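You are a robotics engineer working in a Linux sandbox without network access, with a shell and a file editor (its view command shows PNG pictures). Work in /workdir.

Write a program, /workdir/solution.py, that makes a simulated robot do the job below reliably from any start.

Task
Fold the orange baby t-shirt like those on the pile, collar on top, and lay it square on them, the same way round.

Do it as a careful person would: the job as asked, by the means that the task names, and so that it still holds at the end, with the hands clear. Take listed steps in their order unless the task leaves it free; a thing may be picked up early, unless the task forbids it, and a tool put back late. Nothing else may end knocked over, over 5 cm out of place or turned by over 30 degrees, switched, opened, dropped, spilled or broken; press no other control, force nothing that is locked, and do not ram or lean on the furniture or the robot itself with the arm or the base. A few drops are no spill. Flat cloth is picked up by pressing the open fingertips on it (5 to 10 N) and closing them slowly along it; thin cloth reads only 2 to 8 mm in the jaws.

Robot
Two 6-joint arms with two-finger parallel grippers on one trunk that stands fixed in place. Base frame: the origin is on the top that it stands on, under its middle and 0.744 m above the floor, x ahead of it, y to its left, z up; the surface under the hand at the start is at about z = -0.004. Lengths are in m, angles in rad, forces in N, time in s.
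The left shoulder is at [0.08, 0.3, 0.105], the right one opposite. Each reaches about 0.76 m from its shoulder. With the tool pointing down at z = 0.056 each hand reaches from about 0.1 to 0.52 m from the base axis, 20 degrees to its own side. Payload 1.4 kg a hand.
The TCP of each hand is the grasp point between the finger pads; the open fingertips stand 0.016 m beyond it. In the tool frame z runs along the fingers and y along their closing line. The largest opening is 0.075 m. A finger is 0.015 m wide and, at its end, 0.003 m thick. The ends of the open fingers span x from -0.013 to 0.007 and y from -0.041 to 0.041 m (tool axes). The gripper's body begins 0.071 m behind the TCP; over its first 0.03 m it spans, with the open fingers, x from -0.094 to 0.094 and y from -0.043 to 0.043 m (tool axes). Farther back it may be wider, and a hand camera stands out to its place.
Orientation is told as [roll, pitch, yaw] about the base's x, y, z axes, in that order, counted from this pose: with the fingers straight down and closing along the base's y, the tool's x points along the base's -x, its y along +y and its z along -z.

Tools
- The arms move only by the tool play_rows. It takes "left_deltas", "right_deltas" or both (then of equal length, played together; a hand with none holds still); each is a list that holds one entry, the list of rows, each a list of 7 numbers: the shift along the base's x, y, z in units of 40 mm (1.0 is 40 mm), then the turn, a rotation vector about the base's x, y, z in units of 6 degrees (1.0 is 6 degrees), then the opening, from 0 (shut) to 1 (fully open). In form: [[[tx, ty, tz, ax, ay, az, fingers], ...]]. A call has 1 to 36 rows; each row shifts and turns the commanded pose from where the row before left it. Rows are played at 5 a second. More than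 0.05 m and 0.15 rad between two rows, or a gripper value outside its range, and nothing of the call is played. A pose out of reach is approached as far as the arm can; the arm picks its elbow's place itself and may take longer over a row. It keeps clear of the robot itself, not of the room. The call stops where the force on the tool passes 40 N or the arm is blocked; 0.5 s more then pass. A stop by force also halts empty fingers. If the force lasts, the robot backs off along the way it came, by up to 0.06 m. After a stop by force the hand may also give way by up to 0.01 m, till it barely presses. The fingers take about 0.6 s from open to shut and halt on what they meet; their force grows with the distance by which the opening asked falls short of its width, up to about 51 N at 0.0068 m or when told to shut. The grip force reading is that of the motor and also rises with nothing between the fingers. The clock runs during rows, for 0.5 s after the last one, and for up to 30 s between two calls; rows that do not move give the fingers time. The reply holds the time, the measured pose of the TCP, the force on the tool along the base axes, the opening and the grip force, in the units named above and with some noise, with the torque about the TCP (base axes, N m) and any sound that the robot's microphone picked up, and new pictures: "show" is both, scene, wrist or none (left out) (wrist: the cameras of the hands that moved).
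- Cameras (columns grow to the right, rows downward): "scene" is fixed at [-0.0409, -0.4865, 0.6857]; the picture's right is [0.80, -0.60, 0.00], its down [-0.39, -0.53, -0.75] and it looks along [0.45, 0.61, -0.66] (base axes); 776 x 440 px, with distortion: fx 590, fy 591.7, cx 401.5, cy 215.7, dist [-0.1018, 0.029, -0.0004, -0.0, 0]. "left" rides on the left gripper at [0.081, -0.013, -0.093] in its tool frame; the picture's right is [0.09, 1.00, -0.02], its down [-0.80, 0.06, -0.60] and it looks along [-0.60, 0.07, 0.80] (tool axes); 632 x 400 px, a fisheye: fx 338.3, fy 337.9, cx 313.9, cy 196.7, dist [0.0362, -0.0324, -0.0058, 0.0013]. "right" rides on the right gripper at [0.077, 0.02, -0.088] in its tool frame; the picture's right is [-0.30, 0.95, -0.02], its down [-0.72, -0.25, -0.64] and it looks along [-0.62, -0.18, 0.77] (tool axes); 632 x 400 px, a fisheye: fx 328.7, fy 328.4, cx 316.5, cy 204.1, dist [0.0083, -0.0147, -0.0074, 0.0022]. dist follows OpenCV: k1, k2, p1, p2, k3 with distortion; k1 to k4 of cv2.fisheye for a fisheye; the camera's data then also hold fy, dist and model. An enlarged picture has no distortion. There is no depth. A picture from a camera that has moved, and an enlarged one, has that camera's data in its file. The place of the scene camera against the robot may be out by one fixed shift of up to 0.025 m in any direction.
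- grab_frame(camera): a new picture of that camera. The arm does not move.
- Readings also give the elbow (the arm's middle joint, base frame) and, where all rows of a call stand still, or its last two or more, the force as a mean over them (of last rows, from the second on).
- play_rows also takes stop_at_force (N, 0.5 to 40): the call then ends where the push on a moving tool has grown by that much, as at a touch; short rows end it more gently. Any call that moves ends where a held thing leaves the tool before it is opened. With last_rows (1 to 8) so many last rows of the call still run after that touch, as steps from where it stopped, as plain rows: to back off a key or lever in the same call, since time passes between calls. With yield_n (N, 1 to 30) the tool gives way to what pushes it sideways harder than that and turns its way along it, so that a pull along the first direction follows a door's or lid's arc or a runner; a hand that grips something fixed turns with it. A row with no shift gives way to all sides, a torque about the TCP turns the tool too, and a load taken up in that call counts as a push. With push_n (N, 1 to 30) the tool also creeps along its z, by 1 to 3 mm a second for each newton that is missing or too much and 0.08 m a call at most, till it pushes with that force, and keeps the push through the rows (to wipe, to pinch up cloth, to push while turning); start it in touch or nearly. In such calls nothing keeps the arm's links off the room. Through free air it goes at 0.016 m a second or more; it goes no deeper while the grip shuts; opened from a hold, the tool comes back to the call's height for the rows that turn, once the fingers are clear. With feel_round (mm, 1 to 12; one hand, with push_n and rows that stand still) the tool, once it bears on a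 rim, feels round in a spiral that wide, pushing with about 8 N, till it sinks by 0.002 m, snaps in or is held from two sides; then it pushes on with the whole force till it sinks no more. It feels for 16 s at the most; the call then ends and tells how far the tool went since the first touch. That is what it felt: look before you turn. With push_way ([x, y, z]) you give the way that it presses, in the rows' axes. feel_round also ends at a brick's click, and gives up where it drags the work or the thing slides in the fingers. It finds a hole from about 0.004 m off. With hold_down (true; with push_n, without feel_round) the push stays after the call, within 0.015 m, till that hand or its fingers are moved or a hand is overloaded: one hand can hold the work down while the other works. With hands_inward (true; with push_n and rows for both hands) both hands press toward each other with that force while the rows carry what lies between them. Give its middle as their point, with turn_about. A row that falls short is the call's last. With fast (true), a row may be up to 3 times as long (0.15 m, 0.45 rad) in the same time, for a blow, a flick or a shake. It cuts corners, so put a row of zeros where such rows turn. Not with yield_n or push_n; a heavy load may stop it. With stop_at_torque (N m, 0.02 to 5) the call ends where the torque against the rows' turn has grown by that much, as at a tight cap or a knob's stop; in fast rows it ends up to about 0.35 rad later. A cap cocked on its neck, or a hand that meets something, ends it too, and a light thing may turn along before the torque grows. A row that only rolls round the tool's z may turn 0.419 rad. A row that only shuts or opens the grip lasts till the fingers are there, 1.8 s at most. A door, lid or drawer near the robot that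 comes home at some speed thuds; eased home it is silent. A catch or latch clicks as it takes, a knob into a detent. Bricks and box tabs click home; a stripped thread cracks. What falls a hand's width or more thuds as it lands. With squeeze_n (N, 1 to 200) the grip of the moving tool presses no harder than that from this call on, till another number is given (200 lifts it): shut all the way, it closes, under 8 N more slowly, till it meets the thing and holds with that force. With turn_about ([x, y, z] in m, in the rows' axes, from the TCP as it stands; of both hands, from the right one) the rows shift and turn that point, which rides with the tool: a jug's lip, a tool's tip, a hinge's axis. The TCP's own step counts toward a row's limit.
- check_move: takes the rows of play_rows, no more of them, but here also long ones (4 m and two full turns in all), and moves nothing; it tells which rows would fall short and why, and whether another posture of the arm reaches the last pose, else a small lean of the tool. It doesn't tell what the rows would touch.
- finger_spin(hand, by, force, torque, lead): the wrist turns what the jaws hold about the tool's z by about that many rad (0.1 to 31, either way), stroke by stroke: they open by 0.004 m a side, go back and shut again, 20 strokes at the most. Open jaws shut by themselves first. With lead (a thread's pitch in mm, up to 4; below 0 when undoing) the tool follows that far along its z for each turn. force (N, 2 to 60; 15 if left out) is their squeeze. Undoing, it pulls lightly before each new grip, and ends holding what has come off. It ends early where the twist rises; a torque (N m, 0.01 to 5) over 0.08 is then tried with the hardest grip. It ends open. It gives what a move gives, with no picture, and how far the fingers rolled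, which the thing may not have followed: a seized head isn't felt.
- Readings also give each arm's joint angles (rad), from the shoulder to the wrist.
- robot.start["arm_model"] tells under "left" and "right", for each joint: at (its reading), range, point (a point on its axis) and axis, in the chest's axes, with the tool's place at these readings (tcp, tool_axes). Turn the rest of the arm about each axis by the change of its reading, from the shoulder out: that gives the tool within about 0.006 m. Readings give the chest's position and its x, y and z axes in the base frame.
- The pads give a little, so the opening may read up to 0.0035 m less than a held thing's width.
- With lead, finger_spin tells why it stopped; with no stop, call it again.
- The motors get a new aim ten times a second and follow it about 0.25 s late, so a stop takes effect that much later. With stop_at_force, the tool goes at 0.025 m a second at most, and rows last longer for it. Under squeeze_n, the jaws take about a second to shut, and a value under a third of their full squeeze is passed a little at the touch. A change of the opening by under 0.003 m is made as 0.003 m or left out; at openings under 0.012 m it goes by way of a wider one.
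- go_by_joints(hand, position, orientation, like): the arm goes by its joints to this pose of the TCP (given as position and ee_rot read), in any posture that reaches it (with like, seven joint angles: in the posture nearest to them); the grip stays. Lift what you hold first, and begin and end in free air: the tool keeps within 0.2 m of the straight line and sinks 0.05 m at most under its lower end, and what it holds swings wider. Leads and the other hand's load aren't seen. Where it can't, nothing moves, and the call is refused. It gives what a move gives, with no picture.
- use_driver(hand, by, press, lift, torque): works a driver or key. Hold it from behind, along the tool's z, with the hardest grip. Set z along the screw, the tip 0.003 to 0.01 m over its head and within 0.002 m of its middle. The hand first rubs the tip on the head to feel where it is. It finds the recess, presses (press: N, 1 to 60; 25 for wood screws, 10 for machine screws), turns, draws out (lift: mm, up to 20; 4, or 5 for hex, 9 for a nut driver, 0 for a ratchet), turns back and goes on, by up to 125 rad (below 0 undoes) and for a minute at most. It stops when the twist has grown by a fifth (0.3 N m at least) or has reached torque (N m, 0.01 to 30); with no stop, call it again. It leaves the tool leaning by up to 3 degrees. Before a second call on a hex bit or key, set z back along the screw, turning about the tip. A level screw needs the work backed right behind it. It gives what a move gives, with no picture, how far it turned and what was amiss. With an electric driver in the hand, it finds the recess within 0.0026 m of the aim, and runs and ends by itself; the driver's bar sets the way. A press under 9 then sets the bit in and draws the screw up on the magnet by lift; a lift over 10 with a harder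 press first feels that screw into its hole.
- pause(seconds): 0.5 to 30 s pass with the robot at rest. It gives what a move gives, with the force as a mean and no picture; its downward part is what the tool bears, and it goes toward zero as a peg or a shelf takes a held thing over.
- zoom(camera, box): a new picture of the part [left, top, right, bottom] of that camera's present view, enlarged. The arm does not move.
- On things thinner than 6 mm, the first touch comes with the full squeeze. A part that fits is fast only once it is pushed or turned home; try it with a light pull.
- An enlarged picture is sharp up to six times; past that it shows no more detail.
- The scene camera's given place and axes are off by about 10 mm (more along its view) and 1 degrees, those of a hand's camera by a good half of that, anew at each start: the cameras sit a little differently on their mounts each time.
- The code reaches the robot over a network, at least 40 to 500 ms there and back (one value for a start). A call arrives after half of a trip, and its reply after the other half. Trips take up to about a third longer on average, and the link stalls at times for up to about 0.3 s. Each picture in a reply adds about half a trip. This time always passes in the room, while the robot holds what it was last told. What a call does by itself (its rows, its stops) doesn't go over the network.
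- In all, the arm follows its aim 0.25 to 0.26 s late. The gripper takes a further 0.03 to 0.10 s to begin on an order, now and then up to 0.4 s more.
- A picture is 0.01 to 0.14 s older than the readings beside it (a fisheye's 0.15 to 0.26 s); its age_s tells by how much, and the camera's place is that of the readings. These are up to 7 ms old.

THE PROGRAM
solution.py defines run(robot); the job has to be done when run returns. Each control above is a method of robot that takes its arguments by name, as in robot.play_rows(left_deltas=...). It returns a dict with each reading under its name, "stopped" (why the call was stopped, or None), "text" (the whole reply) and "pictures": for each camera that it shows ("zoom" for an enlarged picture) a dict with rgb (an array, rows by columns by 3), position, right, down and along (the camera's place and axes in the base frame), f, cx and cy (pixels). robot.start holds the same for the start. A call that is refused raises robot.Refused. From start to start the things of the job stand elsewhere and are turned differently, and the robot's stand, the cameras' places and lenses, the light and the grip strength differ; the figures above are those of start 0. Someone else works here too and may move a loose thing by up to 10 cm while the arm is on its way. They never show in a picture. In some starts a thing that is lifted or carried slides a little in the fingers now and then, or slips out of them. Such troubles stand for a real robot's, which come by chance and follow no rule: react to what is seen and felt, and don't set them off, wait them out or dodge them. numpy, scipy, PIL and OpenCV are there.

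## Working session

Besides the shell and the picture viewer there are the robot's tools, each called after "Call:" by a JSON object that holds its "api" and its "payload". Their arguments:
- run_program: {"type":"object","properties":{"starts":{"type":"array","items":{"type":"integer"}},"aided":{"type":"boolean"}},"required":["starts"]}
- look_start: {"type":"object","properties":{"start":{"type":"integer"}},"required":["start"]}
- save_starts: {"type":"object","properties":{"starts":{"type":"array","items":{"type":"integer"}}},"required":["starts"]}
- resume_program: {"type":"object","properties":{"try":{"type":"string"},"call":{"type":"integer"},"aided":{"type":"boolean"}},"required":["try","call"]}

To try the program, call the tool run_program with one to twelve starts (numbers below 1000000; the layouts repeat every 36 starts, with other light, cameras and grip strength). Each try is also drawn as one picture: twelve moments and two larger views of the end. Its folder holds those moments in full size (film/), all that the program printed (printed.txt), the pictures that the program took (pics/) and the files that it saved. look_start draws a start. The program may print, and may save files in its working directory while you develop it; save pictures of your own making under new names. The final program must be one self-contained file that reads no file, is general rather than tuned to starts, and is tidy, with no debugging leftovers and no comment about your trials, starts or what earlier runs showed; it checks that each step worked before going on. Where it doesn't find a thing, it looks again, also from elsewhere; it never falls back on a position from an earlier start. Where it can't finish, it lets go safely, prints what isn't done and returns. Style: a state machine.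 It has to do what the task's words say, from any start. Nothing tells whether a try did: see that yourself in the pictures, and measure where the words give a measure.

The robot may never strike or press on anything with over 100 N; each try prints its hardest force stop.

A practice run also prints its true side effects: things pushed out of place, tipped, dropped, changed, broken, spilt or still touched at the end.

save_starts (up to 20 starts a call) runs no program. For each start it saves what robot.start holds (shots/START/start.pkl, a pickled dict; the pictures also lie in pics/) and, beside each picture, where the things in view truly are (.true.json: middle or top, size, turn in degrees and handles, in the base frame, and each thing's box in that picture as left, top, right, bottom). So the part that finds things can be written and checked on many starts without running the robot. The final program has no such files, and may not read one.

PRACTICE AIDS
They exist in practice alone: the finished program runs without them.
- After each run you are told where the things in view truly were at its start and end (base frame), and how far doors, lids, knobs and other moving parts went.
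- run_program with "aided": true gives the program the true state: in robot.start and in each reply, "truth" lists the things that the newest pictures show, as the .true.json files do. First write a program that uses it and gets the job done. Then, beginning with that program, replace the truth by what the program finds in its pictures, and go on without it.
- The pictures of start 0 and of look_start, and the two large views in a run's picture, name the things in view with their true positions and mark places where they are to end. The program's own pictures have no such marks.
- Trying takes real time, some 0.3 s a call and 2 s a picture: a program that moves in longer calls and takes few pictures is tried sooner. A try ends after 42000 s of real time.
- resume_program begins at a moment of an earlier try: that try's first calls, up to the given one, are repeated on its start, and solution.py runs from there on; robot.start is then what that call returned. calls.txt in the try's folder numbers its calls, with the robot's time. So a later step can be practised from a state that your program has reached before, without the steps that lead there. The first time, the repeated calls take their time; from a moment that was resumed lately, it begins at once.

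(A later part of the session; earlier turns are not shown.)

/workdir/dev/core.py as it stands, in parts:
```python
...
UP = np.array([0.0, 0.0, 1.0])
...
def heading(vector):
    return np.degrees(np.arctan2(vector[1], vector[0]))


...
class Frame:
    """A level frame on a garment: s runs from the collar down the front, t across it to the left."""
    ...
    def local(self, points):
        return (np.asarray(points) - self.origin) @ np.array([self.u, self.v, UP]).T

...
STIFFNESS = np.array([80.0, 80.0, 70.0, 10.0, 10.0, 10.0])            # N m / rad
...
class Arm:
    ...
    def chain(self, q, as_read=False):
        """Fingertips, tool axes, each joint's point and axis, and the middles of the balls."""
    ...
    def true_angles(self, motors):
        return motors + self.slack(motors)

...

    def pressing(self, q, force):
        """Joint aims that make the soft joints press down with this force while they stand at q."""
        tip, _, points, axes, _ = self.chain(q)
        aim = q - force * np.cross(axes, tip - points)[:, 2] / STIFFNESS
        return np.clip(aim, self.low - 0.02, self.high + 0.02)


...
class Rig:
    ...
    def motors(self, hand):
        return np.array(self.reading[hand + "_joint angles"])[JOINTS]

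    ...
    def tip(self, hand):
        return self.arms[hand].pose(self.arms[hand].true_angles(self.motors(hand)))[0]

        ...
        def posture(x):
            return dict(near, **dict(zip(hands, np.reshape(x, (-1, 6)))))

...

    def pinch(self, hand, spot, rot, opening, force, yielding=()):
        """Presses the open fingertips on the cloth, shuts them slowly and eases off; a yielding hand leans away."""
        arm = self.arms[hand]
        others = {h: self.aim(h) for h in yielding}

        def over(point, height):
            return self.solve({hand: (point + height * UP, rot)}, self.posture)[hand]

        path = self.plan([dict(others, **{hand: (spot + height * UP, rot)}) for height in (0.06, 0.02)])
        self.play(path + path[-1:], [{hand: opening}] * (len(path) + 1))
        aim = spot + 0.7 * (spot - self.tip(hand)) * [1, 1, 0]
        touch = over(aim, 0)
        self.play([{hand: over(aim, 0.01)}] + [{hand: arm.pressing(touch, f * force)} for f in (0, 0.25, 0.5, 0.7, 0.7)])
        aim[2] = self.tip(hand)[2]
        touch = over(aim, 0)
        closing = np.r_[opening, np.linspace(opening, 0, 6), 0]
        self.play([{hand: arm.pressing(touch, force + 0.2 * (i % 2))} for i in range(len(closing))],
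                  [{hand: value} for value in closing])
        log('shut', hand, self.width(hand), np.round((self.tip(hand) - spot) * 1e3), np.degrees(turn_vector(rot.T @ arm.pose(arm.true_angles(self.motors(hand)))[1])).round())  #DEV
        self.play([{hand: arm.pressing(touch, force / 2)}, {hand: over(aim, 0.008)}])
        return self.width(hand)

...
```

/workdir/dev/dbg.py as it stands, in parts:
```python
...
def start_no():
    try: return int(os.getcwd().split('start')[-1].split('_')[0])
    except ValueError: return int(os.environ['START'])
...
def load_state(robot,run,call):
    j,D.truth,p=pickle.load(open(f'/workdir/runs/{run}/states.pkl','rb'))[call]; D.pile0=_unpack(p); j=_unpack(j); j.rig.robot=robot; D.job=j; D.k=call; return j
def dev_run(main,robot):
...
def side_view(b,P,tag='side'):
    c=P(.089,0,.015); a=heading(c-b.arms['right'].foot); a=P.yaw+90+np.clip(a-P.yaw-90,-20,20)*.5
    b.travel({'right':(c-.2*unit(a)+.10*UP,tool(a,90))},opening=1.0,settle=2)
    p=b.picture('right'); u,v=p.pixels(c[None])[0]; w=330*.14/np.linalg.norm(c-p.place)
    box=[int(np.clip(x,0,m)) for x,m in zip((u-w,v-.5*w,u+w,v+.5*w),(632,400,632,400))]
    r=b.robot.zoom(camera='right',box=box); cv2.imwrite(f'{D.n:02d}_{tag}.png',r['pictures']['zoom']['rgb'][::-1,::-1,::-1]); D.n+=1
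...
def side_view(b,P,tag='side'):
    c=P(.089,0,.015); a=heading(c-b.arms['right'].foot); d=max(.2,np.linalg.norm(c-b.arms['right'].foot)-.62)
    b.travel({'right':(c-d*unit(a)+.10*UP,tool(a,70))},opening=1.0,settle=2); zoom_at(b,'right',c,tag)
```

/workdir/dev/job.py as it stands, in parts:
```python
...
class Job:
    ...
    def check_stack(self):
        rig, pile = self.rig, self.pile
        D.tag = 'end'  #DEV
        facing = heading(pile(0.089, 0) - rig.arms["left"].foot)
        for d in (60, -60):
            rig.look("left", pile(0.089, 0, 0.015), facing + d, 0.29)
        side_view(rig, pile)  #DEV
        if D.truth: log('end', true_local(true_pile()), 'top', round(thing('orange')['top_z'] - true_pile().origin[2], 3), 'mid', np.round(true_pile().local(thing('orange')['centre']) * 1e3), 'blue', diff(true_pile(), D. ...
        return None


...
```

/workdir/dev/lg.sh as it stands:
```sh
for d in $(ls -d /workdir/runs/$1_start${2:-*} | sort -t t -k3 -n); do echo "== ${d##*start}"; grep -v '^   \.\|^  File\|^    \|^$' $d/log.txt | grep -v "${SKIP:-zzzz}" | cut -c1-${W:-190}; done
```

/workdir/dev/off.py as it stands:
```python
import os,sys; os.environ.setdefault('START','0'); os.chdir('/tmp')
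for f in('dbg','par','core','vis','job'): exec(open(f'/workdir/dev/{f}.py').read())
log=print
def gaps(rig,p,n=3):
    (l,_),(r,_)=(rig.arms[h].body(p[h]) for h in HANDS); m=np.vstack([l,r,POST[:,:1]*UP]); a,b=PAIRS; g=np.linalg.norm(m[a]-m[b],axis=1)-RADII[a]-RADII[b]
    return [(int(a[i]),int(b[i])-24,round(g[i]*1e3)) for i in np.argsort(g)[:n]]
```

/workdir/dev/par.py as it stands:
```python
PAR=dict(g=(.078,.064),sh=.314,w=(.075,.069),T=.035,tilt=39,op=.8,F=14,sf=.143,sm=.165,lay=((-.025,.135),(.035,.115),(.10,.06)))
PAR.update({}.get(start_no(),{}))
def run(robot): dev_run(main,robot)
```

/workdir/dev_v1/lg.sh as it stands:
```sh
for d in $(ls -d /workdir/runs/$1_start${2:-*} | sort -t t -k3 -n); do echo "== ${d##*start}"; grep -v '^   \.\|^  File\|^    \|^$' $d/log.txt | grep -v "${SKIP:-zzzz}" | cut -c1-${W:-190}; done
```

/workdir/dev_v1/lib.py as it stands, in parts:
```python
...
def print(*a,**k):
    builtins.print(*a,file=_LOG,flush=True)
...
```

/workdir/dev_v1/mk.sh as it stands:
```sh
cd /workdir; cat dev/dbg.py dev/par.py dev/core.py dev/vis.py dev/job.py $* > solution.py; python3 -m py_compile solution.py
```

View /workdir/dev/m.png

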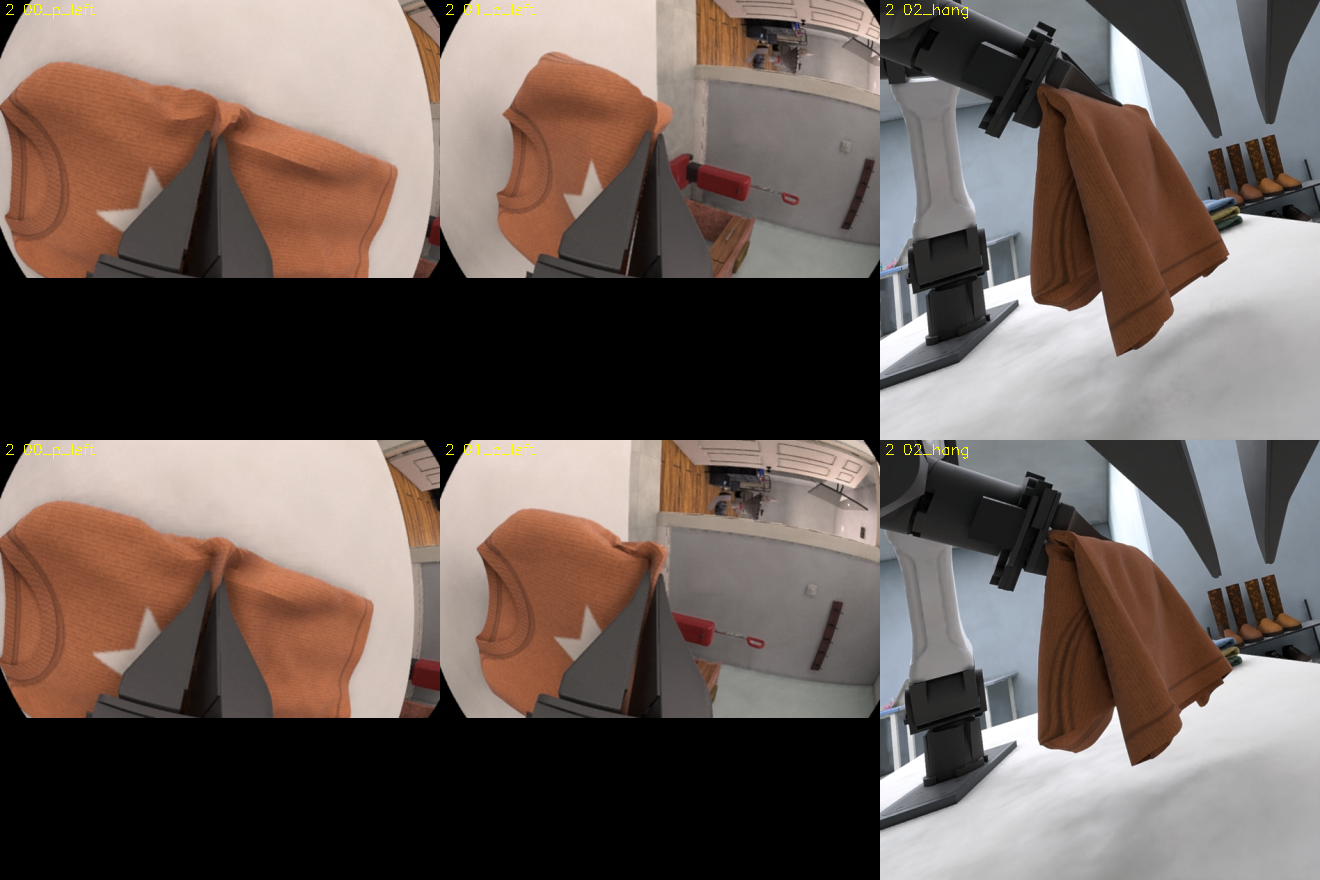

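```bash
cd /workdir; for r in 030 031; do bash dev/lg.sh $r; done; grep -h '^hang\|^end' runs/024_*/log.txt | cut -c1-150; grep -h '^strip' runs/02[48]_*/log.txt | cut -c1-170; sed -n 1,12p dev/e13.py | cut -c1-220
```

```text
== 6
3.102113225804194e-05
shut left w=0.0067 off=[-2.  4.  2.]
[[13, 7, -140], [16, 58, -142], [5, 23, -107], [-5, 44, -122], [-25, 26, -153]] [[-0.32 -0.91 -0.26]
 [-0.71  0.41 -0.57]
 [ 0.63 -0.   -0.78]]
== 6
[[16, 6, -140], [19, 57, -142], [8, 23, -107], [-2, 44, -122], [-25, 26, -153]]
[[160, -37, 12], [167, 23, 16], [181, -15, 9], [164, 5, 14], [131, -12, 5]] 0.033
hang [[16, -17, -145], [6, 76, -130], [0, 30, -120], [-16, 38, -83], [-10, 1, -142]]
end [[30, -28, 10], [47, 58, 5], [39, 26, 7], [57, 39, 23], [7, 12, 2]] top 0.041 mid [99. 11. 17.] blue ([0.0, 0.0, 0.0], 0.0)
hang [[21, -17, -136], [32, 63, -132], [25, 18, -120], [1, 28, -77], [-2, -12, -137]]
end [[44, -46, 9], [54, 42, 4], [51, 2, 1], [85, 18, 24], [6, -9, 2]] top 0.043 mid [101.  -7.  18.] blue ([0.0, 0.0, 0.0], 0.0)
hang [[22, -1, -140], [30, 71, -121], [22, 17, -111], [4, 53, -83], [-6, 17, -147]]
end [[40, -34, 11], [52, 53, 4], [48, -5, 4], [66, 29, 19], [10, -6, 2]] top 0.048 mid [104.  -0.  15.] blue ([-1.0, -1.0, 0.0], 0.0)
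hang [[25, 2, -131], [51, 95, -118], [13, 20, -126], [27, 27, -115], [-3, 15, -151]]
end [[29, -11, 5], [82, 89, -6], [32, 15, 9], [47, 17, 1], [0, 22, 1]] top 0.047 mid [94.  4. 15.] blue ([0.0, 0.0, 0.0], 0.0)
hang [[33, -16, -127], [35, 98, -132], [31, 25, -102], [-8, 18, -100], [6, -5, -138]]
end [[43, -20, 1], [61, 84, 8], [71, 17, 5], [49, 21, 16], [-1, -3, 0]] top 0.045 mid [95. -1. 16.] blue ([0.0, 0.0, 0.0], 0.0)
hang [[37, -4, -124], [22, 87, -125], [7, -4, -126], [26, 11, -100], [-11, -28, -134]]
end [[60, -10, 7], [70, 91, 10], [37, -15, 5], [71, 4, 6], [10, -13, 2]] top 0.043 mid [101.  -8.  16.] blue ([0.0, 0.0, 0.0], 0.0)
hang [[21, -49, -150], [28, 75, -121], [23, 20, -119], [7, 52, -64], [7, -11, -139]]
end [[36, -70, 7], [67, 62, 5], [46, 15, 1], [87, 48, 28], [12, -6, 1]] top 0.043 mid [104.   6.  16.] blue ([0.0, 0.0, 0.0], 0.0)
hang [[25, 11, -115], [37, 73, -125], [-14, -17, -97], [13, 27, -113], [-13, 20, -150]]
end [[46, -17, 5], [66, 50, 10], [50, -34, 16], [35, 11, 1], [-4, 3, -2]] top 0.04 mid [94. -9. 15.] blue ([0.0, 0.0, 0.0], 0.0)
hang [[27, -23, -156], [34, 54, -115], [24, -1, -98], [-8, 39, -86], [1, -1, -145]]
end [[38, -63, 5], [57, 69, 6], [69, 2, 6], [59, 27, 13], [13, -3, 2]] top 0.044 mid [108.  -1.  14.] blue ([0.0, 0.0, 0.0], 0.0)
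strip [-0.01   0.328] [158. 136. 156. 152. 150. 146. 142. 136.] ([-10.0, -1.0, 0.0], -0.9) [[338, -34, 1], [317, -2, 1], [70, -41, 1], [74, 44, 9], [-5, -14, 2]]
strip [-0.006  0.332] [152. 152. 152. 152. 152. 150. 146. 144.] ([-6.0, -4.0, 0.0], -0.1) [[339, -35, 0], [324, 5, 0], [87, -38, 0], [73, 43, 11], [-3, -13, 0]]
strip [-0.006  0.33 ] [142. 152. 150. 150. 148. 144. 142. 140.] ([-6.0, -11.0, 0.0], 1.3) [[342, -44, 0], [325, -4, 0], [76, -44, -1], [78, 55, 11], [0, -5, 0]]
strip [0.012 0.336] [156. 148. 144. 142. 138. 134. 136.] ([12.0, -2.0, 0.0], 4.8) [[335, 2, 2], [342, 34, 2], [74, -34, 6], [73, 42, 1], [10, 14, 2]]
strip [0.    0.336] [154. 154. 160. 162. 156. 150. 148. 146.] ([0.0, -14.0, 0.0], 3.0) [[329, -26, -1], [340, 31, -1], [100, -30, -1], [68, 34, 3], [1, 1, -1]]
strip [-0.006  0.332] [150. 120. 150. 150. 148. 146. 140. 136.] ([-6.0, -6.0, 0.0], 0.7) [[338, -23, 3], [325, -1, 3], [79, -36, 3], [68, 57, 7], [-3, -7, 4]]
strip [0.014 0.354] [160. 156. 148. 148. 146. 140. 136. 136.] ([14.0, 7.0, 0.0], 3.1) [[325, -10, 4], [333, 10, 4], [60, -53, 8], [70, 35, 4], [-2, -4, 4]]
strip [-0.008  0.326] [154. 114. 150. 150. 148. 146. 146. 140.] ([-8.0, -10.0, 0.0], 1.4) [[345, -59, -5], [332, 2, -5], [83, -32, -5], [90, 48, 7], [7, -12, -5]]
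strip [0.    0.334] [170. 164. 158. 154. 146. 138. 134. 134.] ([0.0, 1.0, 0.0], 2.9) [[313, 7, 1], [328, 23, 0], [55, -35, 8], [50, 20, 0], [-8, 9, 1]]
strip [-0.01  0.33] [154. 110. 154. 152. 152. 150. 150. 144.] ([-10.0, -2.0, 0.0], 0.3) [[349, -33, 2], [338, 14, 2], [88, -42, 1], [85, 53, 6], [5, -9, 2]]
strip [-0.006  0.322] [132. 150. 146. 148. 144. 140. 136.] ([-6.0, -7.0, 0.0], 0.6) [[318, 5, 2], [335, 25, 2], [92, -45, 2], [53, 34, 11], [-5, 4, 2]]
strip [-0.014  0.318] [148. 154. 154. 156. 158. 156. 150. 146.] ([-14.0, -2.0, 0.0], -1.5) [[330, -13, 1], [344, 34, 1], [112, -32, 1], [62, 37, 9], [4, 0, 1]]
strip [-0.004  0.334] [158. 160. 160. 160. 160. 158. 156. 152.] ([-4.0, -9.0, 0.0], 1.0) [[328, -12, -1], [345, 49, -1], [96, -36, -1], [51, 32, 7], [3, 2, 0]]
strip [-0.01   0.336] [162. 164. 162. 162. 160. 156. 146. 140.] ([-10.0, -4.0, 0.0], -1.7) [[346, 0, -4], [350, 37, -4], [105, -22, -5], [68, 36, 0], [14, -4, -4]]
strip [-0.008  0.324] [146. 128. 140. 142. 142. 142. 142. 140.] ([-8.0, -7.0, 0.0], -0.5) [[335, -9, 3], [345, 30, 3], [103, -34, 2], [72, 19, 6], [6, 5, 3]]
strip [-0.004  0.33 ] [150. 120. 152. 152. 152. 148. 144. 138.] ([-4.0, -2.0, 0.0], -1.5) [[337, -42, 3], [329, 1, 3], [89, -39, 2], [67, 42, 15], [-2, -3, 3]]
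strip [0.    0.334] [152. 158. 164. 168. 168. 162. 156. 150.] ([0.0, -15.0, 0.0], 1.1) [[334, -25, -4], [342, 38, -4], [107, -22, -4], [65, 20, -1], [5, -2, -4]]
strip [-0.008  0.332] [142. 146. 148. 148. 150. 150. 150. 148.] ([-8.0, -4.0, 0.0], -0.3) [[341, -32, 2], [348, 34, 2], [111, -34, 2], [72, 42, 16], [6, 1, 3]]
strip [-0.008  0.33 ] [152. 150. 148. 148. 148. 142. 138. 132.] ([-8.0, -0.0, 0.0], -2.0) [[339, -10, 3], [344, 17, 3], [101, -41, 3], [67, 40, 13], [7, -2, 3]]
BULGES=np.array([[0.097,0,-.08]])
def main(robot):
    j=load_state(robot,'030_start6',57); b=j.rig; S=Frame(j.strip(-.008,0),j.strip.yaw-2)
    R=tool(S.yaw+90,-39); p=S(.17,-.035)
    b.move({'left':[(p+.19*UP,R)]},step=.02)
    b.travel({'right':[(S(.36,-.15,.16),tool(S.yaw+140,80))]}); snap(b,'p',('right',));log(true_local(Frame(b.tip('left'),S.yaw)))
    b.move({'left':[(p+s*S.u+z*UP,R) for s,z in((-.08,.17),(-.06,.14),(0,.115),(.07,.06),(.11,.025))]},step=.02); snap(b,'p',('right',))
    b.let_go({'left':.01*S.u},.3)
    b.travel({"left": [(S(0.08, 0.2, 0.16), tool(S.yaw + 70))]}); snap(b,'p',('right',))
    b.look('right',S(.2,0),S.yaw+90); log(true_local(S),thing('orange')['top_z'])
```

```bash
cd /workdir; for d in runs/02[48]_*; do echo -n "${d##*start}: "; grep -h '^shut' $d/log.txt | awk '{printf "%s %s  ", substr($2,1,1), $3}'; echo; done; grep -n "pinch" dev_v1/job.py | cut -c1-160; cat dev_v1/par.py; sed -n '/def pinch/,/def let_go/p' dev_v1/core.py | cut -c1-170
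```

```text
0: l w=0.0029  l w=0.0064  
1: l w=0.0034  l w=0.0067  
10: l w=0.0032  l w=0.0052  
13: 
14: l w=0.0038  l w=0.007  
15: 
17: l w=0.0034  l w=0.0067  
21: l w=0.0034  l w=0.0057  
23: l w=0.0035  l w=0.0061  
3: l w=0.0028  l w=0.0071  
4: l w=0.004  l w=0.0074  
7: l w=0.0034  l w=0.0065  
12: 
13: l w=0.0035  r w=0.0032  l w=0.0065  
15: l w=0.0037  
16: l w=0.0034  r w=0.0041  l w=0.0061  
17: l w=0.0032  r w=0.003  l w=0.007  
20: l w=0.0033  r w=0.0033  l w=0.0067  
22: l w=0.0034  r w=0.0029  l w=0.0062  
26: l w=0.0036  
27: l w=0.0042  r w=0.0026  l w=0.0065  
3: l w=0.0034  r w=0.0038  l w=0.0062  
33: l w=0.0033  r w=0.0029  l w=0.0051  
6: l w=0.0033  r w=0.003  l w=0.0063  
21:def pinch_room(tip, rot):
22:    """Poses that span the room which a hand needs to pinch at tip."""
122:                if cost > limit or rig.free({"left": pinch_room(spots["left"], near)}):
132:                                 {"right": pinch_room(spots["right"], far)}, closer)):
143:        rig.pinch({"left": poses["left"]})
145:        rig.pinch({"right": poses["right"]})
192:        rig.pinch({h: w[0] for h, w in hold.across(strip, HALF_FOLD, 0, 0).items()}, PAR['op'], PAR['F'])
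PAR=dict(g=(.078,.060),sides=(-1,1),w=(.075,.069),T=(.047,.056,.065),op=.8,F=12,sf=.152,sm=.17,L=.15,lay=((.172,.20,1,1),(.167,.15,1,1),(.122,.115,1,0),(.042,.05,.7,0),(0,.018,0,0)),
 leans=((55,-10,0),(70,5,15),(85,15,30)))
PAR.update({}.get(start_no(),{}))
def run(robot): dev_run(main,robot)
    def pinch(self, poses, opening=0.55, force=8.0):
        """Presses the open fingertips on the cloth, shuts them slowly and eases off again."""
        def posture(h, tip):
            return self.postures(h, [(tip, poses[h][1])])[1]

        self.move({h: [(p + 0.05 * UP, r), (p + 0.02 * UP, r)] for h, (p, r) in poses.items()},
                  settle=1, opening=opening)
        spots = {h: p + 0.7 * (p - self.tip(h)) * [1, 1, 0] for h, (p, _) in poses.items()}
        touch = {h: posture(h, spots[h]) for h in poses}
        self.play({h: [posture(h, spots[h] + 0.01 * UP)]
                   + [self.arms[h].pressing(touch[h], f * force) for f in (0, 0.25, 0.5, 0.7, 0.7)] for h in poses})
        for h in poses:
            spots[h][2] = self.tip(h)[2]
            touch[h] = posture(h, spots[h])
        closing = np.r_[opening, np.linspace(opening, 0, 6), 0]
        self.play({h: [self.arms[h].pressing(touch[h], force) + [0.001 * (i % 2), 0, 0, 0, 0, 0] for i in range(len(closing))]
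                   for h in poses}, {h: closing for h in poses})
        log('shut', *[f"{h} w={self.width(h)} off={np.round((self.tip(h) - poses[h][0]) * 1e3)}" for h in poses])  #DEV
        self.play({h: [self.arms[h].pressing(touch[h], force / 2), posture(h, spots[h] + 0.008 * UP)] for h in poses})

    def let_go(self, away, opening=0.2):
```

```bash
cd /workdir; cat > /tmp/a.py <<'E'
exec(open('/workdir/dev/off.py').read())
for run,cs in(('035_start2',range(54,58)),('032_start2',range(38,46))):
  S=pickle.load(open(f'/workdir/runs/{run}/states.pkl','rb'))
  for c in cs:
    if c in S:
        j=load_state(None,run,c); r=j.rig; h='left' if c>50 or c<42 else 'right'; a=r.arms[h]; q=a.true_angles(r.motors(h))
        print(c,h[0],np.round(r.tip(h)*1e3),np.degrees(q).round(1),np.degrees(r.posture[h]-q).round(1),r.reading[h+'_ft_force'],r.reading[h+'_moment'],np.degrees(a.pressing(q,14 if c>50 else 8)-q).round(1))
print(np.degrees(a.low).round(),np.degrees(a.high).round())
E
python3 /tmp/a.py
```

```text
54 l [328.  53.  14.] [ 62.1  48.8  74.2  79.7 123.  -42.7] [-0.3  0.8 -1.   0.5  0.   0.3] [-1.4, 2.4, 0.6] [-0.01, 0.01, 0.0] [-0.   3.3  1.5 -8.7 -9.1  0.4]
55 l [329.  50.  -3.] [ 61.3  52.   71.5  80.  120.6 -44.2] [-0.1  3.7  0.6 -6.3 -5.2  0.5] [0.1, 1.7, 12.3] [-0.4, 0.61, 0.13] [-0.   3.3  1.4 -9.  -8.7  0.2]
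56 l [317.  53.  -8.] [ 61.3  52.2  71.7  81.3 117.1 -44.2] [ -0.    3.7   1.3 -10.4  -4.1   0.9] [-1.2, 0.3, 15.2] [-0.45, 0.33, -0.09] [-0.   3.3  1.3 -9.6 -7.9  0. ]
57 l [325.  56.   0.] [ 61.4  51.9  72.   81.4 120.7 -43.9] [ 0.1 -0.9  0.2 -1.3  1.8  0.9] [0.0, 0.2, 1.3] [-0.06, 0.1, -0.02] [-0.   3.3  1.4 -9.5 -8.6  0.1]
38 l [198.  10.  19.] [ 58.3  18.7 103.5  57.6  90.5  58.1] [ 0.3  0.7  0.9 -1.  -0.6  0.8] [0.1, 0.4, 0.8] [0.06, 0.03, -0.05] [ 0.   1.7  1.4 -0.9  1.5 -0. ]
39 l [196.  11.  -9.] [ 58.6  21.3 107.1  52.3  90.7  58.7] [ 0.5  0.8  1.2 -0.8  0.3  0.7] [0.0, 0.0, 2.4] [0.05, 0.04, -0.02] [ 0.   1.7  1.4 -1.   1.5  0. ]
40 l [196.  11. -10.] [ 58.7  21.3 107.1  52.2  90.8  58.7] [ 0.3  1.5  1.8 -1.3  0.7  0.7] [0.7, -1.0, 7.4] [-0.03, 0.01, 0.0] [ 0.   1.7  1.4 -1.   1.5  0. ]
41 l [195.  12.  -8.] [ 58.6  21.3 107.   52.9  90.5  58.7] [ 0.4 -0.9 -0.5  0.7 -0.6  0.7] [-0.2, 0.4, -0.8] [-0.04, -0.04, -0.06] [ 0.   1.7  1.3 -1.1  1.5  0. ]
42 r [482.  26.  14.] [ 39.6  63.2  29.9  73.6 100.1  35.4] [-0.3  0.5 -0.8  0.5 -0.5  0.9] [-3.1, -2.3, -0.8] [-0.01, -0.02, 0.05] [ 0.   2.9  1.8  1.2 -0.4  0. ]
43 r [477.  23.  -9.] [39.3 63.9 33.7 71.3 99.2 35.5] [-0.3  2.1  0.8 -0.1 -0.3  0.7] [-1.4, -2.0, 5.2] [0.07, -0.02, 0.04] [ 0.   2.9  1.8  0.8 -0.3  0. ]
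44 r [477.  25. -10.] [39.3 63.6 34.3 70.6 98.7 35.8] [-0.3  3.3  1.2  0.5  0.1  0.4] [-0.9, -0.5, 8.2] [0.01, 0.03, -0.01] [ 0.   2.9  1.8  0.8 -0.2  0. ]
45 r [478.  26.  -6.] [39.3 63.8 33.1 71.3 98.7 35.8] [-0.3  0.1 -1.1  0.3  0.5  0.4] [-2.8, -1.8, -1.4] [0.03, -0.05, 0.01] [ 0.   2.9  1.8  0.9 -0.2  0. ]
[-145.  -85.   28.  -86.    5. -115.] [169. 115. 171.  83. 174. 114.]
```

```bash
cd /workdir; python3 - <<'E'
s=open('dev/core.py').read()
s=s.replace('''    def pressing(self, q, force):
        """Joint aims that make the soft joints press down with this force while they stand at q."""
        tip, _, points, axes, _ = self.chain(q)
        aim = q - force * np.cross(axes, tip - points)[:, 2] / STIFFNESS''','''    def pressing(self, q, force, offset):
        """Joint aims that make the soft joints, standing at q, press down with this force at an offset from the tips."""
        tip, _, points, axes, _ = self.chain(q)
        aim = q - force * np.cross(axes, tip + offset - points)[:, 2] / STIFFNESS''')
s=s.replace("force, yielding=()):","force, yielding=(), offset=0.0):")
s=s.replace("arm.pressing(touch, f * force)","arm.pressing(touch, f * force, offset)").replace("force + 0.2 * (i % 2))","force + 0.2 * (i % 2), offset)").replace("arm.pressing(touch, force / 2)","arm.pressing(touch, force / 2, offset)")
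s=s.replace("[1])).round())  #DEV","[1])).round(), 'F', self.reading[hand + '_ft_force'][2], 'cop', np.round(Frame([0, 0, 0], heading(rot[:, 1])).local(np.cross(UP, self.reading[hand + '_moment']) / self.reading[hand + '_ft_force'][2])[:2] * 1e3))  #DEV")
open('dev/core.py','w').write(s)
s=open('dev/job.py').read()
s=s.replace("PAR['op'], PAR['F'])","PAR['op'], PAR['F'], offset=-PAR['cop'] * strip.v)")
s=s.replace("        side_view(rig, pile)  #DEV\n","")
open('dev/job.py','w').write(s)
E
cat > dev/par.py <<'E'
PAR=dict(g=(.078,.070),sh=.314,w=(.075,.069),T=.047,tilt=36,op=.8,F=14,cop=0.,sf=.148,sm=.165,lay=((-.02,.135),(.04,.115),(.105,.06)))
_V=dict(A=dict(tilt=33),B=dict(F=20,cop=.035),C=dict(tilt=29),D=dict(cop=.02))
for _v,_ks in dict(A=(2,26,10),B=(6,15,18),C=(20,24,27),D=(12,31,5)).items():
    if start_no() in _ks: PAR.update(_V[_v]); log(_V[_v])
def run(robot): dev_run(main,robot)
E
bash dev/mk.sh
```

```text
(no output)
```

Call:
{"api": "run_program", "payload": {"starts": [2,26,10,6,15,18,20,24,27,12,31,5], "aided": true}}

```text
start 2: the program ran to its end; ended at 124 s after 71 calls; force stops 0; side effects: none; picture: runs/037_start2/film.png
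truly, at the start (base frame, m): orange baby t-shirt middle [0.316, 0.09, -0.007], its own corners (two of the hem, then the upper outer ends) [[0.502, -0.04, -0.007], [0.494, 0.23, -0.005], [0.223, 0.297, -0.006], [0.234, -0.121, -0.006]], the middle of its top edge [0.155, 0.086, -0.007], 100% lying open; folded blue baby t-shirt middle [0.418, 0.556, 0.041], turned 107.0 degrees; folded yellow baby t-shirt middle [0.416, 0.545, 0.021], turned 108.0 degrees; folded green baby t-shirt middle [0.419, 0.553, 0.001], turned 105.0 degrees
truly, at the end (base frame, m): orange baby t-shirt middle [0.417, 0.55, 0.063], its own corners (two of the hem, then the upper outer ends) [[0.363, 0.459, 0.031], [0.324, 0.583, 0.061], [0.382, 0.555, 0.058], [0.353, 0.522, 0.057]], the middle of its top edge [0.336, 0.535, 0.058], 31% lying open; folded blue baby t-shirt middle [0.418, 0.556, 0.041], turned 107.0 degrees; folded yellow baby t-shirt middle [0.416, 0.545, 0.021], turned 108.0 degrees; folded green baby t-shirt middle [0.419, 0.553, 0.001], turned 105.0 degrees

start 26: the program ran to its end; ended at 136 s after 72 calls; force stops 0; side effects: none; picture: runs/037_start26/film.png
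truly, at the start (base frame, m): orange baby t-shirt middle [0.306, 0.033, -0.002], its own corners (two of the hem, then the upper outer ends) [[0.521, -0.039, -0.002], [0.438, 0.217, 0.0], [0.159, 0.205, -0.001], [0.287, -0.192, -0.001]], the middle of its top edge [0.153, -0.016, -0.002], 100% lying open; folded blue baby t-shirt middle [0.251, 0.464, 0.046], turned 82.0 degrees; folded yellow baby t-shirt middle [0.246, 0.469, 0.026], turned 83.0 degrees; folded green baby t-shirt middle [0.253, 0.474, 0.006], turned 81.0 degrees
truly, at the end (base frame, m): orange baby t-shirt middle [0.256, 0.482, 0.068], its own corners (two of the hem, then the upper outer ends) [[0.242, 0.436, 0.058], [0.177, 0.546, 0.066], [0.224, 0.448, 0.071], [0.253, 0.53, 0.071]], the middle of its top edge [0.178, 0.51, 0.07], 27% lying open; folded blue baby t-shirt middle [0.251, 0.464, 0.046], turned 82.0 degrees; folded yellow baby t-shirt middle [0.246, 0.469, 0.026], turned 83.0 degrees; folded green baby t-shirt middle [0.253, 0.474, 0.006], turned 81.0 degrees

start 10: the program ran to its end; ended at 57 s after 43 calls; force stops 1, the hardest at 44 N; side effects: baby tee is still touched; picture: runs/037_start10/film.png
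truly, at the start (base frame, m): orange baby t-shirt middle [0.322, 0.086, -0.008], its own corners (two of the hem, then the upper outer ends) [[0.503, -0.05, -0.008], [0.505, 0.219, -0.006], [0.236, 0.295, -0.007], [0.233, -0.123, -0.007]], the middle of its top edge [0.161, 0.087, -0.008], 100% lying open; folded blue baby t-shirt middle [0.473, 0.412, 0.04], turned 48.0 degrees; folded yellow baby t-shirt middle [0.469, 0.411, 0.02], turned 50.0 degrees; folded green baby t-shirt middle [0.477, 0.41, 0.0], turned 47.0 degrees
truly, at the end (base frame, m): orange baby t-shirt middle [0.31, 0.078, -0.007], its own corners (two of the hem, then the upper outer ends) [[0.491, -0.055, -0.008], [0.487, 0.214, -0.006], [0.214, 0.277, -0.008], [0.213, -0.106, -0.009]], the middle of its top edge [0.152, 0.064, -0.007], 100% lying open; folded yellow baby t-shirt middle [0.469, 0.411, 0.02], turned 50.0 degrees; folded green baby t-shirt middle [0.477, 0.41, 0.0], turned 47.0 degrees; folded blue baby t-shirt middle [0.473, 0.412, 0.04], turned 48.0 degrees

start 6: the program ran to its end; ended at 134 s after 71 calls; force stops 0; side effects: none; picture: runs/037_start6/film.png
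truly, at the start (base frame, m): orange baby t-shirt middle [0.347, 0.028, -0.004], its own corners (two of the hem, then the upper outer ends) [[0.513, -0.125, -0.004], [0.542, 0.142, -0.002], [0.282, 0.245, -0.003], [0.237, -0.17, -0.003]], the middle of its top edge [0.187, 0.045, -0.005], 100% lying open; folded blue baby t-shirt middle [0.393, 0.396, 0.044], turned 78.0 degrees; folded yellow baby t-shirt middle [0.389, 0.401, 0.024], turned 79.0 degrees; folded green baby t-shirt middle [0.396, 0.406, 0.004], turned 76.0 degrees
truly, at the end (base frame, m): orange baby t-shirt middle [0.386, 0.406, 0.065], its own corners (two of the hem, then the upper outer ends) [[0.304, 0.382, 0.062], [0.313, 0.464, 0.059], [0.356, 0.385, 0.061], [0.344, 0.448, 0.067]], the middle of its top edge [0.303, 0.433, 0.058], 29% lying open; folded blue baby t-shirt middle [0.393, 0.396, 0.044], turned 78.0 degrees; folded yellow baby t-shirt middle [0.389, 0.401, 0.024], turned 79.0 degrees; folded green baby t-shirt middle [0.396, 0.406, 0.004], turned 76.0 degrees

start 15: the program ran to its end; ended at 138 s after 70 calls; force stops 0; side effects: none; picture: runs/037_start15/film.png
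truly, at the start (base frame, m): orange baby t-shirt middle [0.321, 0.013, -0.001], its own corners (two of the hem, then the upper outer ends) [[0.544, -0.024, -0.001], [0.422, 0.216, 0.001], [0.148, 0.16, 0.0], [0.337, -0.213, 0.0]], the middle of its top edge [0.177, -0.059, -0.001], 100% lying open; folded blue baby t-shirt middle [0.257, 0.374, 0.047], turned 61.0 degrees; folded yellow baby t-shirt middle [0.253, 0.373, 0.027], turned 62.0 degrees; folded green baby t-shirt middle [0.261, 0.374, 0.007], turned 59.0 degrees
truly, at the end (base frame, m): orange baby t-shirt middle [0.262, 0.378, 0.071], its own corners (two of the hem, then the upper outer ends) [[0.188, 0.336, 0.076], [0.205, 0.456, 0.069], [0.226, 0.423, 0.066], [0.241, 0.413, 0.07]], the middle of its top edge [0.186, 0.408, 0.068], 30% lying open; folded blue baby t-shirt middle [0.257, 0.374, 0.047], turned 60.0 degrees; folded yellow baby t-shirt middle [0.253, 0.373, 0.027], turned 62.0 degrees; folded green baby t-shirt middle [0.261, 0.374, 0.007], turned 59.0 degrees

start 18: the program ran to its end; ended at 152 s after 74 calls; force stops 0; side effects: none; picture: runs/037_start18/film.png
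truly, at the start (base frame, m): orange baby t-shirt middle [0.266, 0.055, 0.0], its own corners (two of the hem, then the upper outer ends) [[0.425, -0.106, 0.0], [0.466, 0.16, 0.002], [0.211, 0.275, 0.001], [0.147, -0.138, 0.001]], the middle of its top edge [0.107, 0.08, 0.0], 100% lying open; folded blue baby t-shirt middle [0.204, 0.494, 0.048], turned 57.0 degrees; folded yellow baby t-shirt middle [0.201, 0.492, 0.028], turned 58.0 degrees; folded green baby t-shirt middle [0.209, 0.493, 0.008], turned 56.0 degrees
truly, at the end (base frame, m): orange baby t-shirt middle [0.33, 0.434, 0.036], its own corners (two of the hem, then the upper outer ends) [[0.295, 0.51, 0.068], [0.269, 0.511, 0.072], [0.368, 0.462, -0.001], [0.326, 0.417, -0.001]], the middle of its top edge [0.282, 0.422, 0.03], 22% lying open; folded blue baby t-shirt middle [0.225, 0.489, 0.048], turned 54.0 degrees; folded yellow baby t-shirt middle [0.216, 0.488, 0.028], turned 57.0 degrees; folded green baby t-shirt middle [0.223, 0.489, 0.008], turned 54.0 degrees

start 20: the program ran to its end; ended at 127 s after 68 calls; force stops 0; side effects: baby tee is still touched; picture: runs/037_start20/film.png
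truly, at the start (base frame, m): orange baby t-shirt middle [0.323, -0.058, -0.008], its own corners (two of the hem, then the upper outer ends) [[0.522, -0.166, -0.008], [0.484, 0.101, -0.006], [0.206, 0.137, -0.007], [0.265, -0.277, -0.007]], the middle of its top edge [0.163, -0.081, -0.008], 100% lying open; folded blue baby t-shirt middle [0.281, 0.366, 0.04], turned 119.0 degrees; folded yellow baby t-shirt middle [0.282, 0.363, 0.02], turned 120.0 degrees
truly, at the end (base frame, m): orange baby t-shirt middle [0.168, 0.316, 0.165], its own corners (two of the hem, then the upper outer ends) [[0.234, 0.317, 0.081], [0.199, 0.35, 0.104], [0.159, 0.305, 0.14], [0.163, 0.237, 0.056]], the middle of its top edge [0.161, 0.311, 0.083], 15% lying open; folded blue baby t-shirt middle [0.281, 0.366, 0.04], turned 119.0 degrees; folded yellow baby t-shirt middle [0.282, 0.363, 0.02], turned 120.0 degrees; folded green baby t-shirt middle [0.283, 0.369, 0.0], turned 117.0 degrees

start 24: the program ran to its end; ended at 117 s after 71 calls; force stops 0; side effects: none; picture: runs/037_start24/film.png
truly, at the start (base frame, m): orange baby t-shirt middle [0.258, 0.062, -0.001], its own corners (two of the hem, then the upper outer ends) [[0.361, -0.139, -0.001], [0.48, 0.102, 0.001], [0.272, 0.289, 0.0], [0.086, -0.086, 0.0]], the middle of its top edge [0.113, 0.134, -0.002], 100% lying open; folded blue baby t-shirt middle [0.559, 0.287, 0.047], turned 16.0 degrees; folded yellow baby t-shirt middle [0.555, 0.288, 0.027], turned 17.0 degrees; folded green baby t-shirt middle [0.562, 0.283, 0.007], turned 15.0 degrees
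truly, at the end (base frame, m): orange baby t-shirt middle [0.571, 0.33, 0.065], its own corners (two of the hem, then the upper outer ends) [[0.544, 0.336, 0.059], [0.629, 0.337, 0.046], [0.593, 0.364, 0.072], [0.453, 0.351, 0.001]], the middle of its top edge [0.583, 0.367, 0.058], 28% lying open; folded blue baby t-shirt middle [0.559, 0.287, 0.047], turned 16.0 degrees; folded yellow baby t-shirt middle [0.555, 0.288, 0.027], turned 17.0 degrees; folded green baby t-shirt middle [0.562, 0.283, 0.007], turned 15.0 degrees

start 27: the program ran to its end; ended at 145 s after 77 calls; force stops 0; side effects: none; picture: runs/037_start27/film.png
truly, at the start (base frame, m): orange baby t-shirt middle [0.366, 0.113, 0.0], its own corners (two of the hem, then the upper outer ends) [[0.578, 0.036, 0.0], [0.502, 0.294, 0.002], [0.222, 0.289, 0.001], [0.341, -0.112, 0.001]], the middle of its top edge [0.211, 0.068, 0.0], 100% lying open; folded blue baby t-shirt middle [0.331, 0.44, 0.048], turned 102.0 degrees; folded yellow baby t-shirt middle [0.327, 0.43, 0.028], turned 104.0 degrees; folded green baby t-shirt middle [0.331, 0.439, 0.008], turned 101.0 degrees
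truly, at the end (base frame, m): orange baby t-shirt middle [0.313, 0.448, 0.075], its own corners (two of the hem, then the upper outer ends) [[0.293, 0.432, 0.06], [0.243, 0.463, 0.066], [0.271, 0.424, 0.071], [0.242, 0.436, 0.069]], the middle of its top edge [0.235, 0.446, 0.068], 27% lying open; folded blue baby t-shirt middle [0.331, 0.44, 0.048], turned 102.0 degrees; folded yellow baby t-shirt middle [0.327, 0.43, 0.028], turned 104.0 degrees; folded green baby t-shirt middle [0.331, 0.439, 0.008], turned 101.0 degrees

start 12: the program ran to its end; ended at 115 s after 71 calls; force stops 0; side effects: none; picture: runs/037_start12/film.png
truly, at the start (base frame, m): orange baby t-shirt middle [0.292, -0.086, -0.007], its own corners (two of the hem, then the upper outer ends) [[0.48, -0.213, -0.007], [0.468, 0.056, -0.005], [0.196, 0.119, -0.007], [0.214, -0.298, -0.006]], the middle of its top edge [0.131, -0.093, -0.008], 100% lying open; folded blue baby t-shirt middle [0.269, 0.312, 0.041], turned 64.0 degrees
truly, at the end (base frame, m): orange baby t-shirt middle [0.27, 0.311, 0.064], its own corners (two of the hem, then the upper outer ends) [[0.175, 0.291, 0.053], [0.221, 0.369, 0.061], [0.225, 0.344, 0.062], [0.224, 0.344, 0.065]], the middle of its top edge [0.19, 0.35, 0.052], 31% lying open; folded blue baby t-shirt middle [0.269, 0.312, 0.041], turned 64.0 degrees; folded yellow baby t-shirt middle [0.266, 0.318, 0.021], turned 65.0 degrees; folded green baby t-shirt middle [0.273, 0.319, 0.0], turned 62.0 degrees

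start 31: the program ran to its end; ended at 124 s after 71 calls; force stops 0; side effects: none; picture: runs/037_start31/film.png
truly, at the start (base frame, m): orange baby t-shirt middle [0.284, 0.16, 0.001], its own corners (two of the hem, then the upper outer ends) [[0.471, 0.032, 0.001], [0.462, 0.301, 0.003], [0.19, 0.366, 0.002], [0.204, -0.052, 0.002]], the middle of its top edge [0.124, 0.155, 0.0], 100% lying open; folded blue baby t-shirt middle [0.289, 0.557, 0.049], turned 72.0 degrees; folded yellow baby t-shirt middle [0.284, 0.56, 0.029], turned 73.0 degrees; folded green baby t-shirt middle [0.292, 0.563, 0.009], turned 70.0 degrees
truly, at the end (base frame, m): orange baby t-shirt middle [0.322, 0.55, 0.071], its own corners (two of the hem, then the upper outer ends) [[0.239, 0.472, 0.057], [0.287, 0.628, 0.064], [0.288, 0.547, 0.067], [0.272, 0.591, 0.072]], the middle of its top edge [0.227, 0.572, 0.06], 32% lying open; folded blue baby t-shirt middle [0.289, 0.557, 0.049], turned 72.0 degrees; folded yellow baby t-shirt middle [0.284, 0.56, 0.029], turned 73.0 degrees; folded green baby t-shirt middle [0.292, 0.563, 0.009], turned 70.0 degrees

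start 5: the program ran to its end; ended at 111 s after 68 calls; force stops 0; side effects: baby tee is still touched; picture: runs/037_start5/film.png
truly, at the start (base frame, m): orange baby t-shirt middle [0.323, 0.02, -0.003], its own corners (two of the hem, then the upper outer ends) [[0.506, -0.113, -0.003], [0.503, 0.156, -0.001], [0.233, 0.229, -0.002], [0.237, -0.189, -0.002]], the middle of its top edge [0.162, 0.019, -0.003], 100% lying open; folded blue baby t-shirt middle [0.248, 0.405, 0.045], turned 122.0 degrees; folded yellow baby t-shirt middle [0.248, 0.399, 0.025], turned 123.0 degrees; folded green baby t-shirt middle [0.25, 0.406, 0.005], turned 120.0 degrees
truly, at the end (base frame, m): orange baby t-shirt middle [0.156, 0.333, 0.202], its own corners (two of the hem, then the upper outer ends) [[0.175, 0.27, 0.158], [0.182, 0.362, 0.114], [0.176, 0.343, 0.14], [0.154, 0.35, 0.151]], the middle of its top edge [0.166, 0.291, 0.122], 14% lying open; folded blue baby t-shirt middle [0.248, 0.405, 0.045], turned 122.0 degrees; folded yellow baby t-shirt middle [0.248, 0.399, 0.025], turned 123.0 degrees; folded green baby t-shirt middle [0.25, 0.406, 0.005], turned 120.0 degrees
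```

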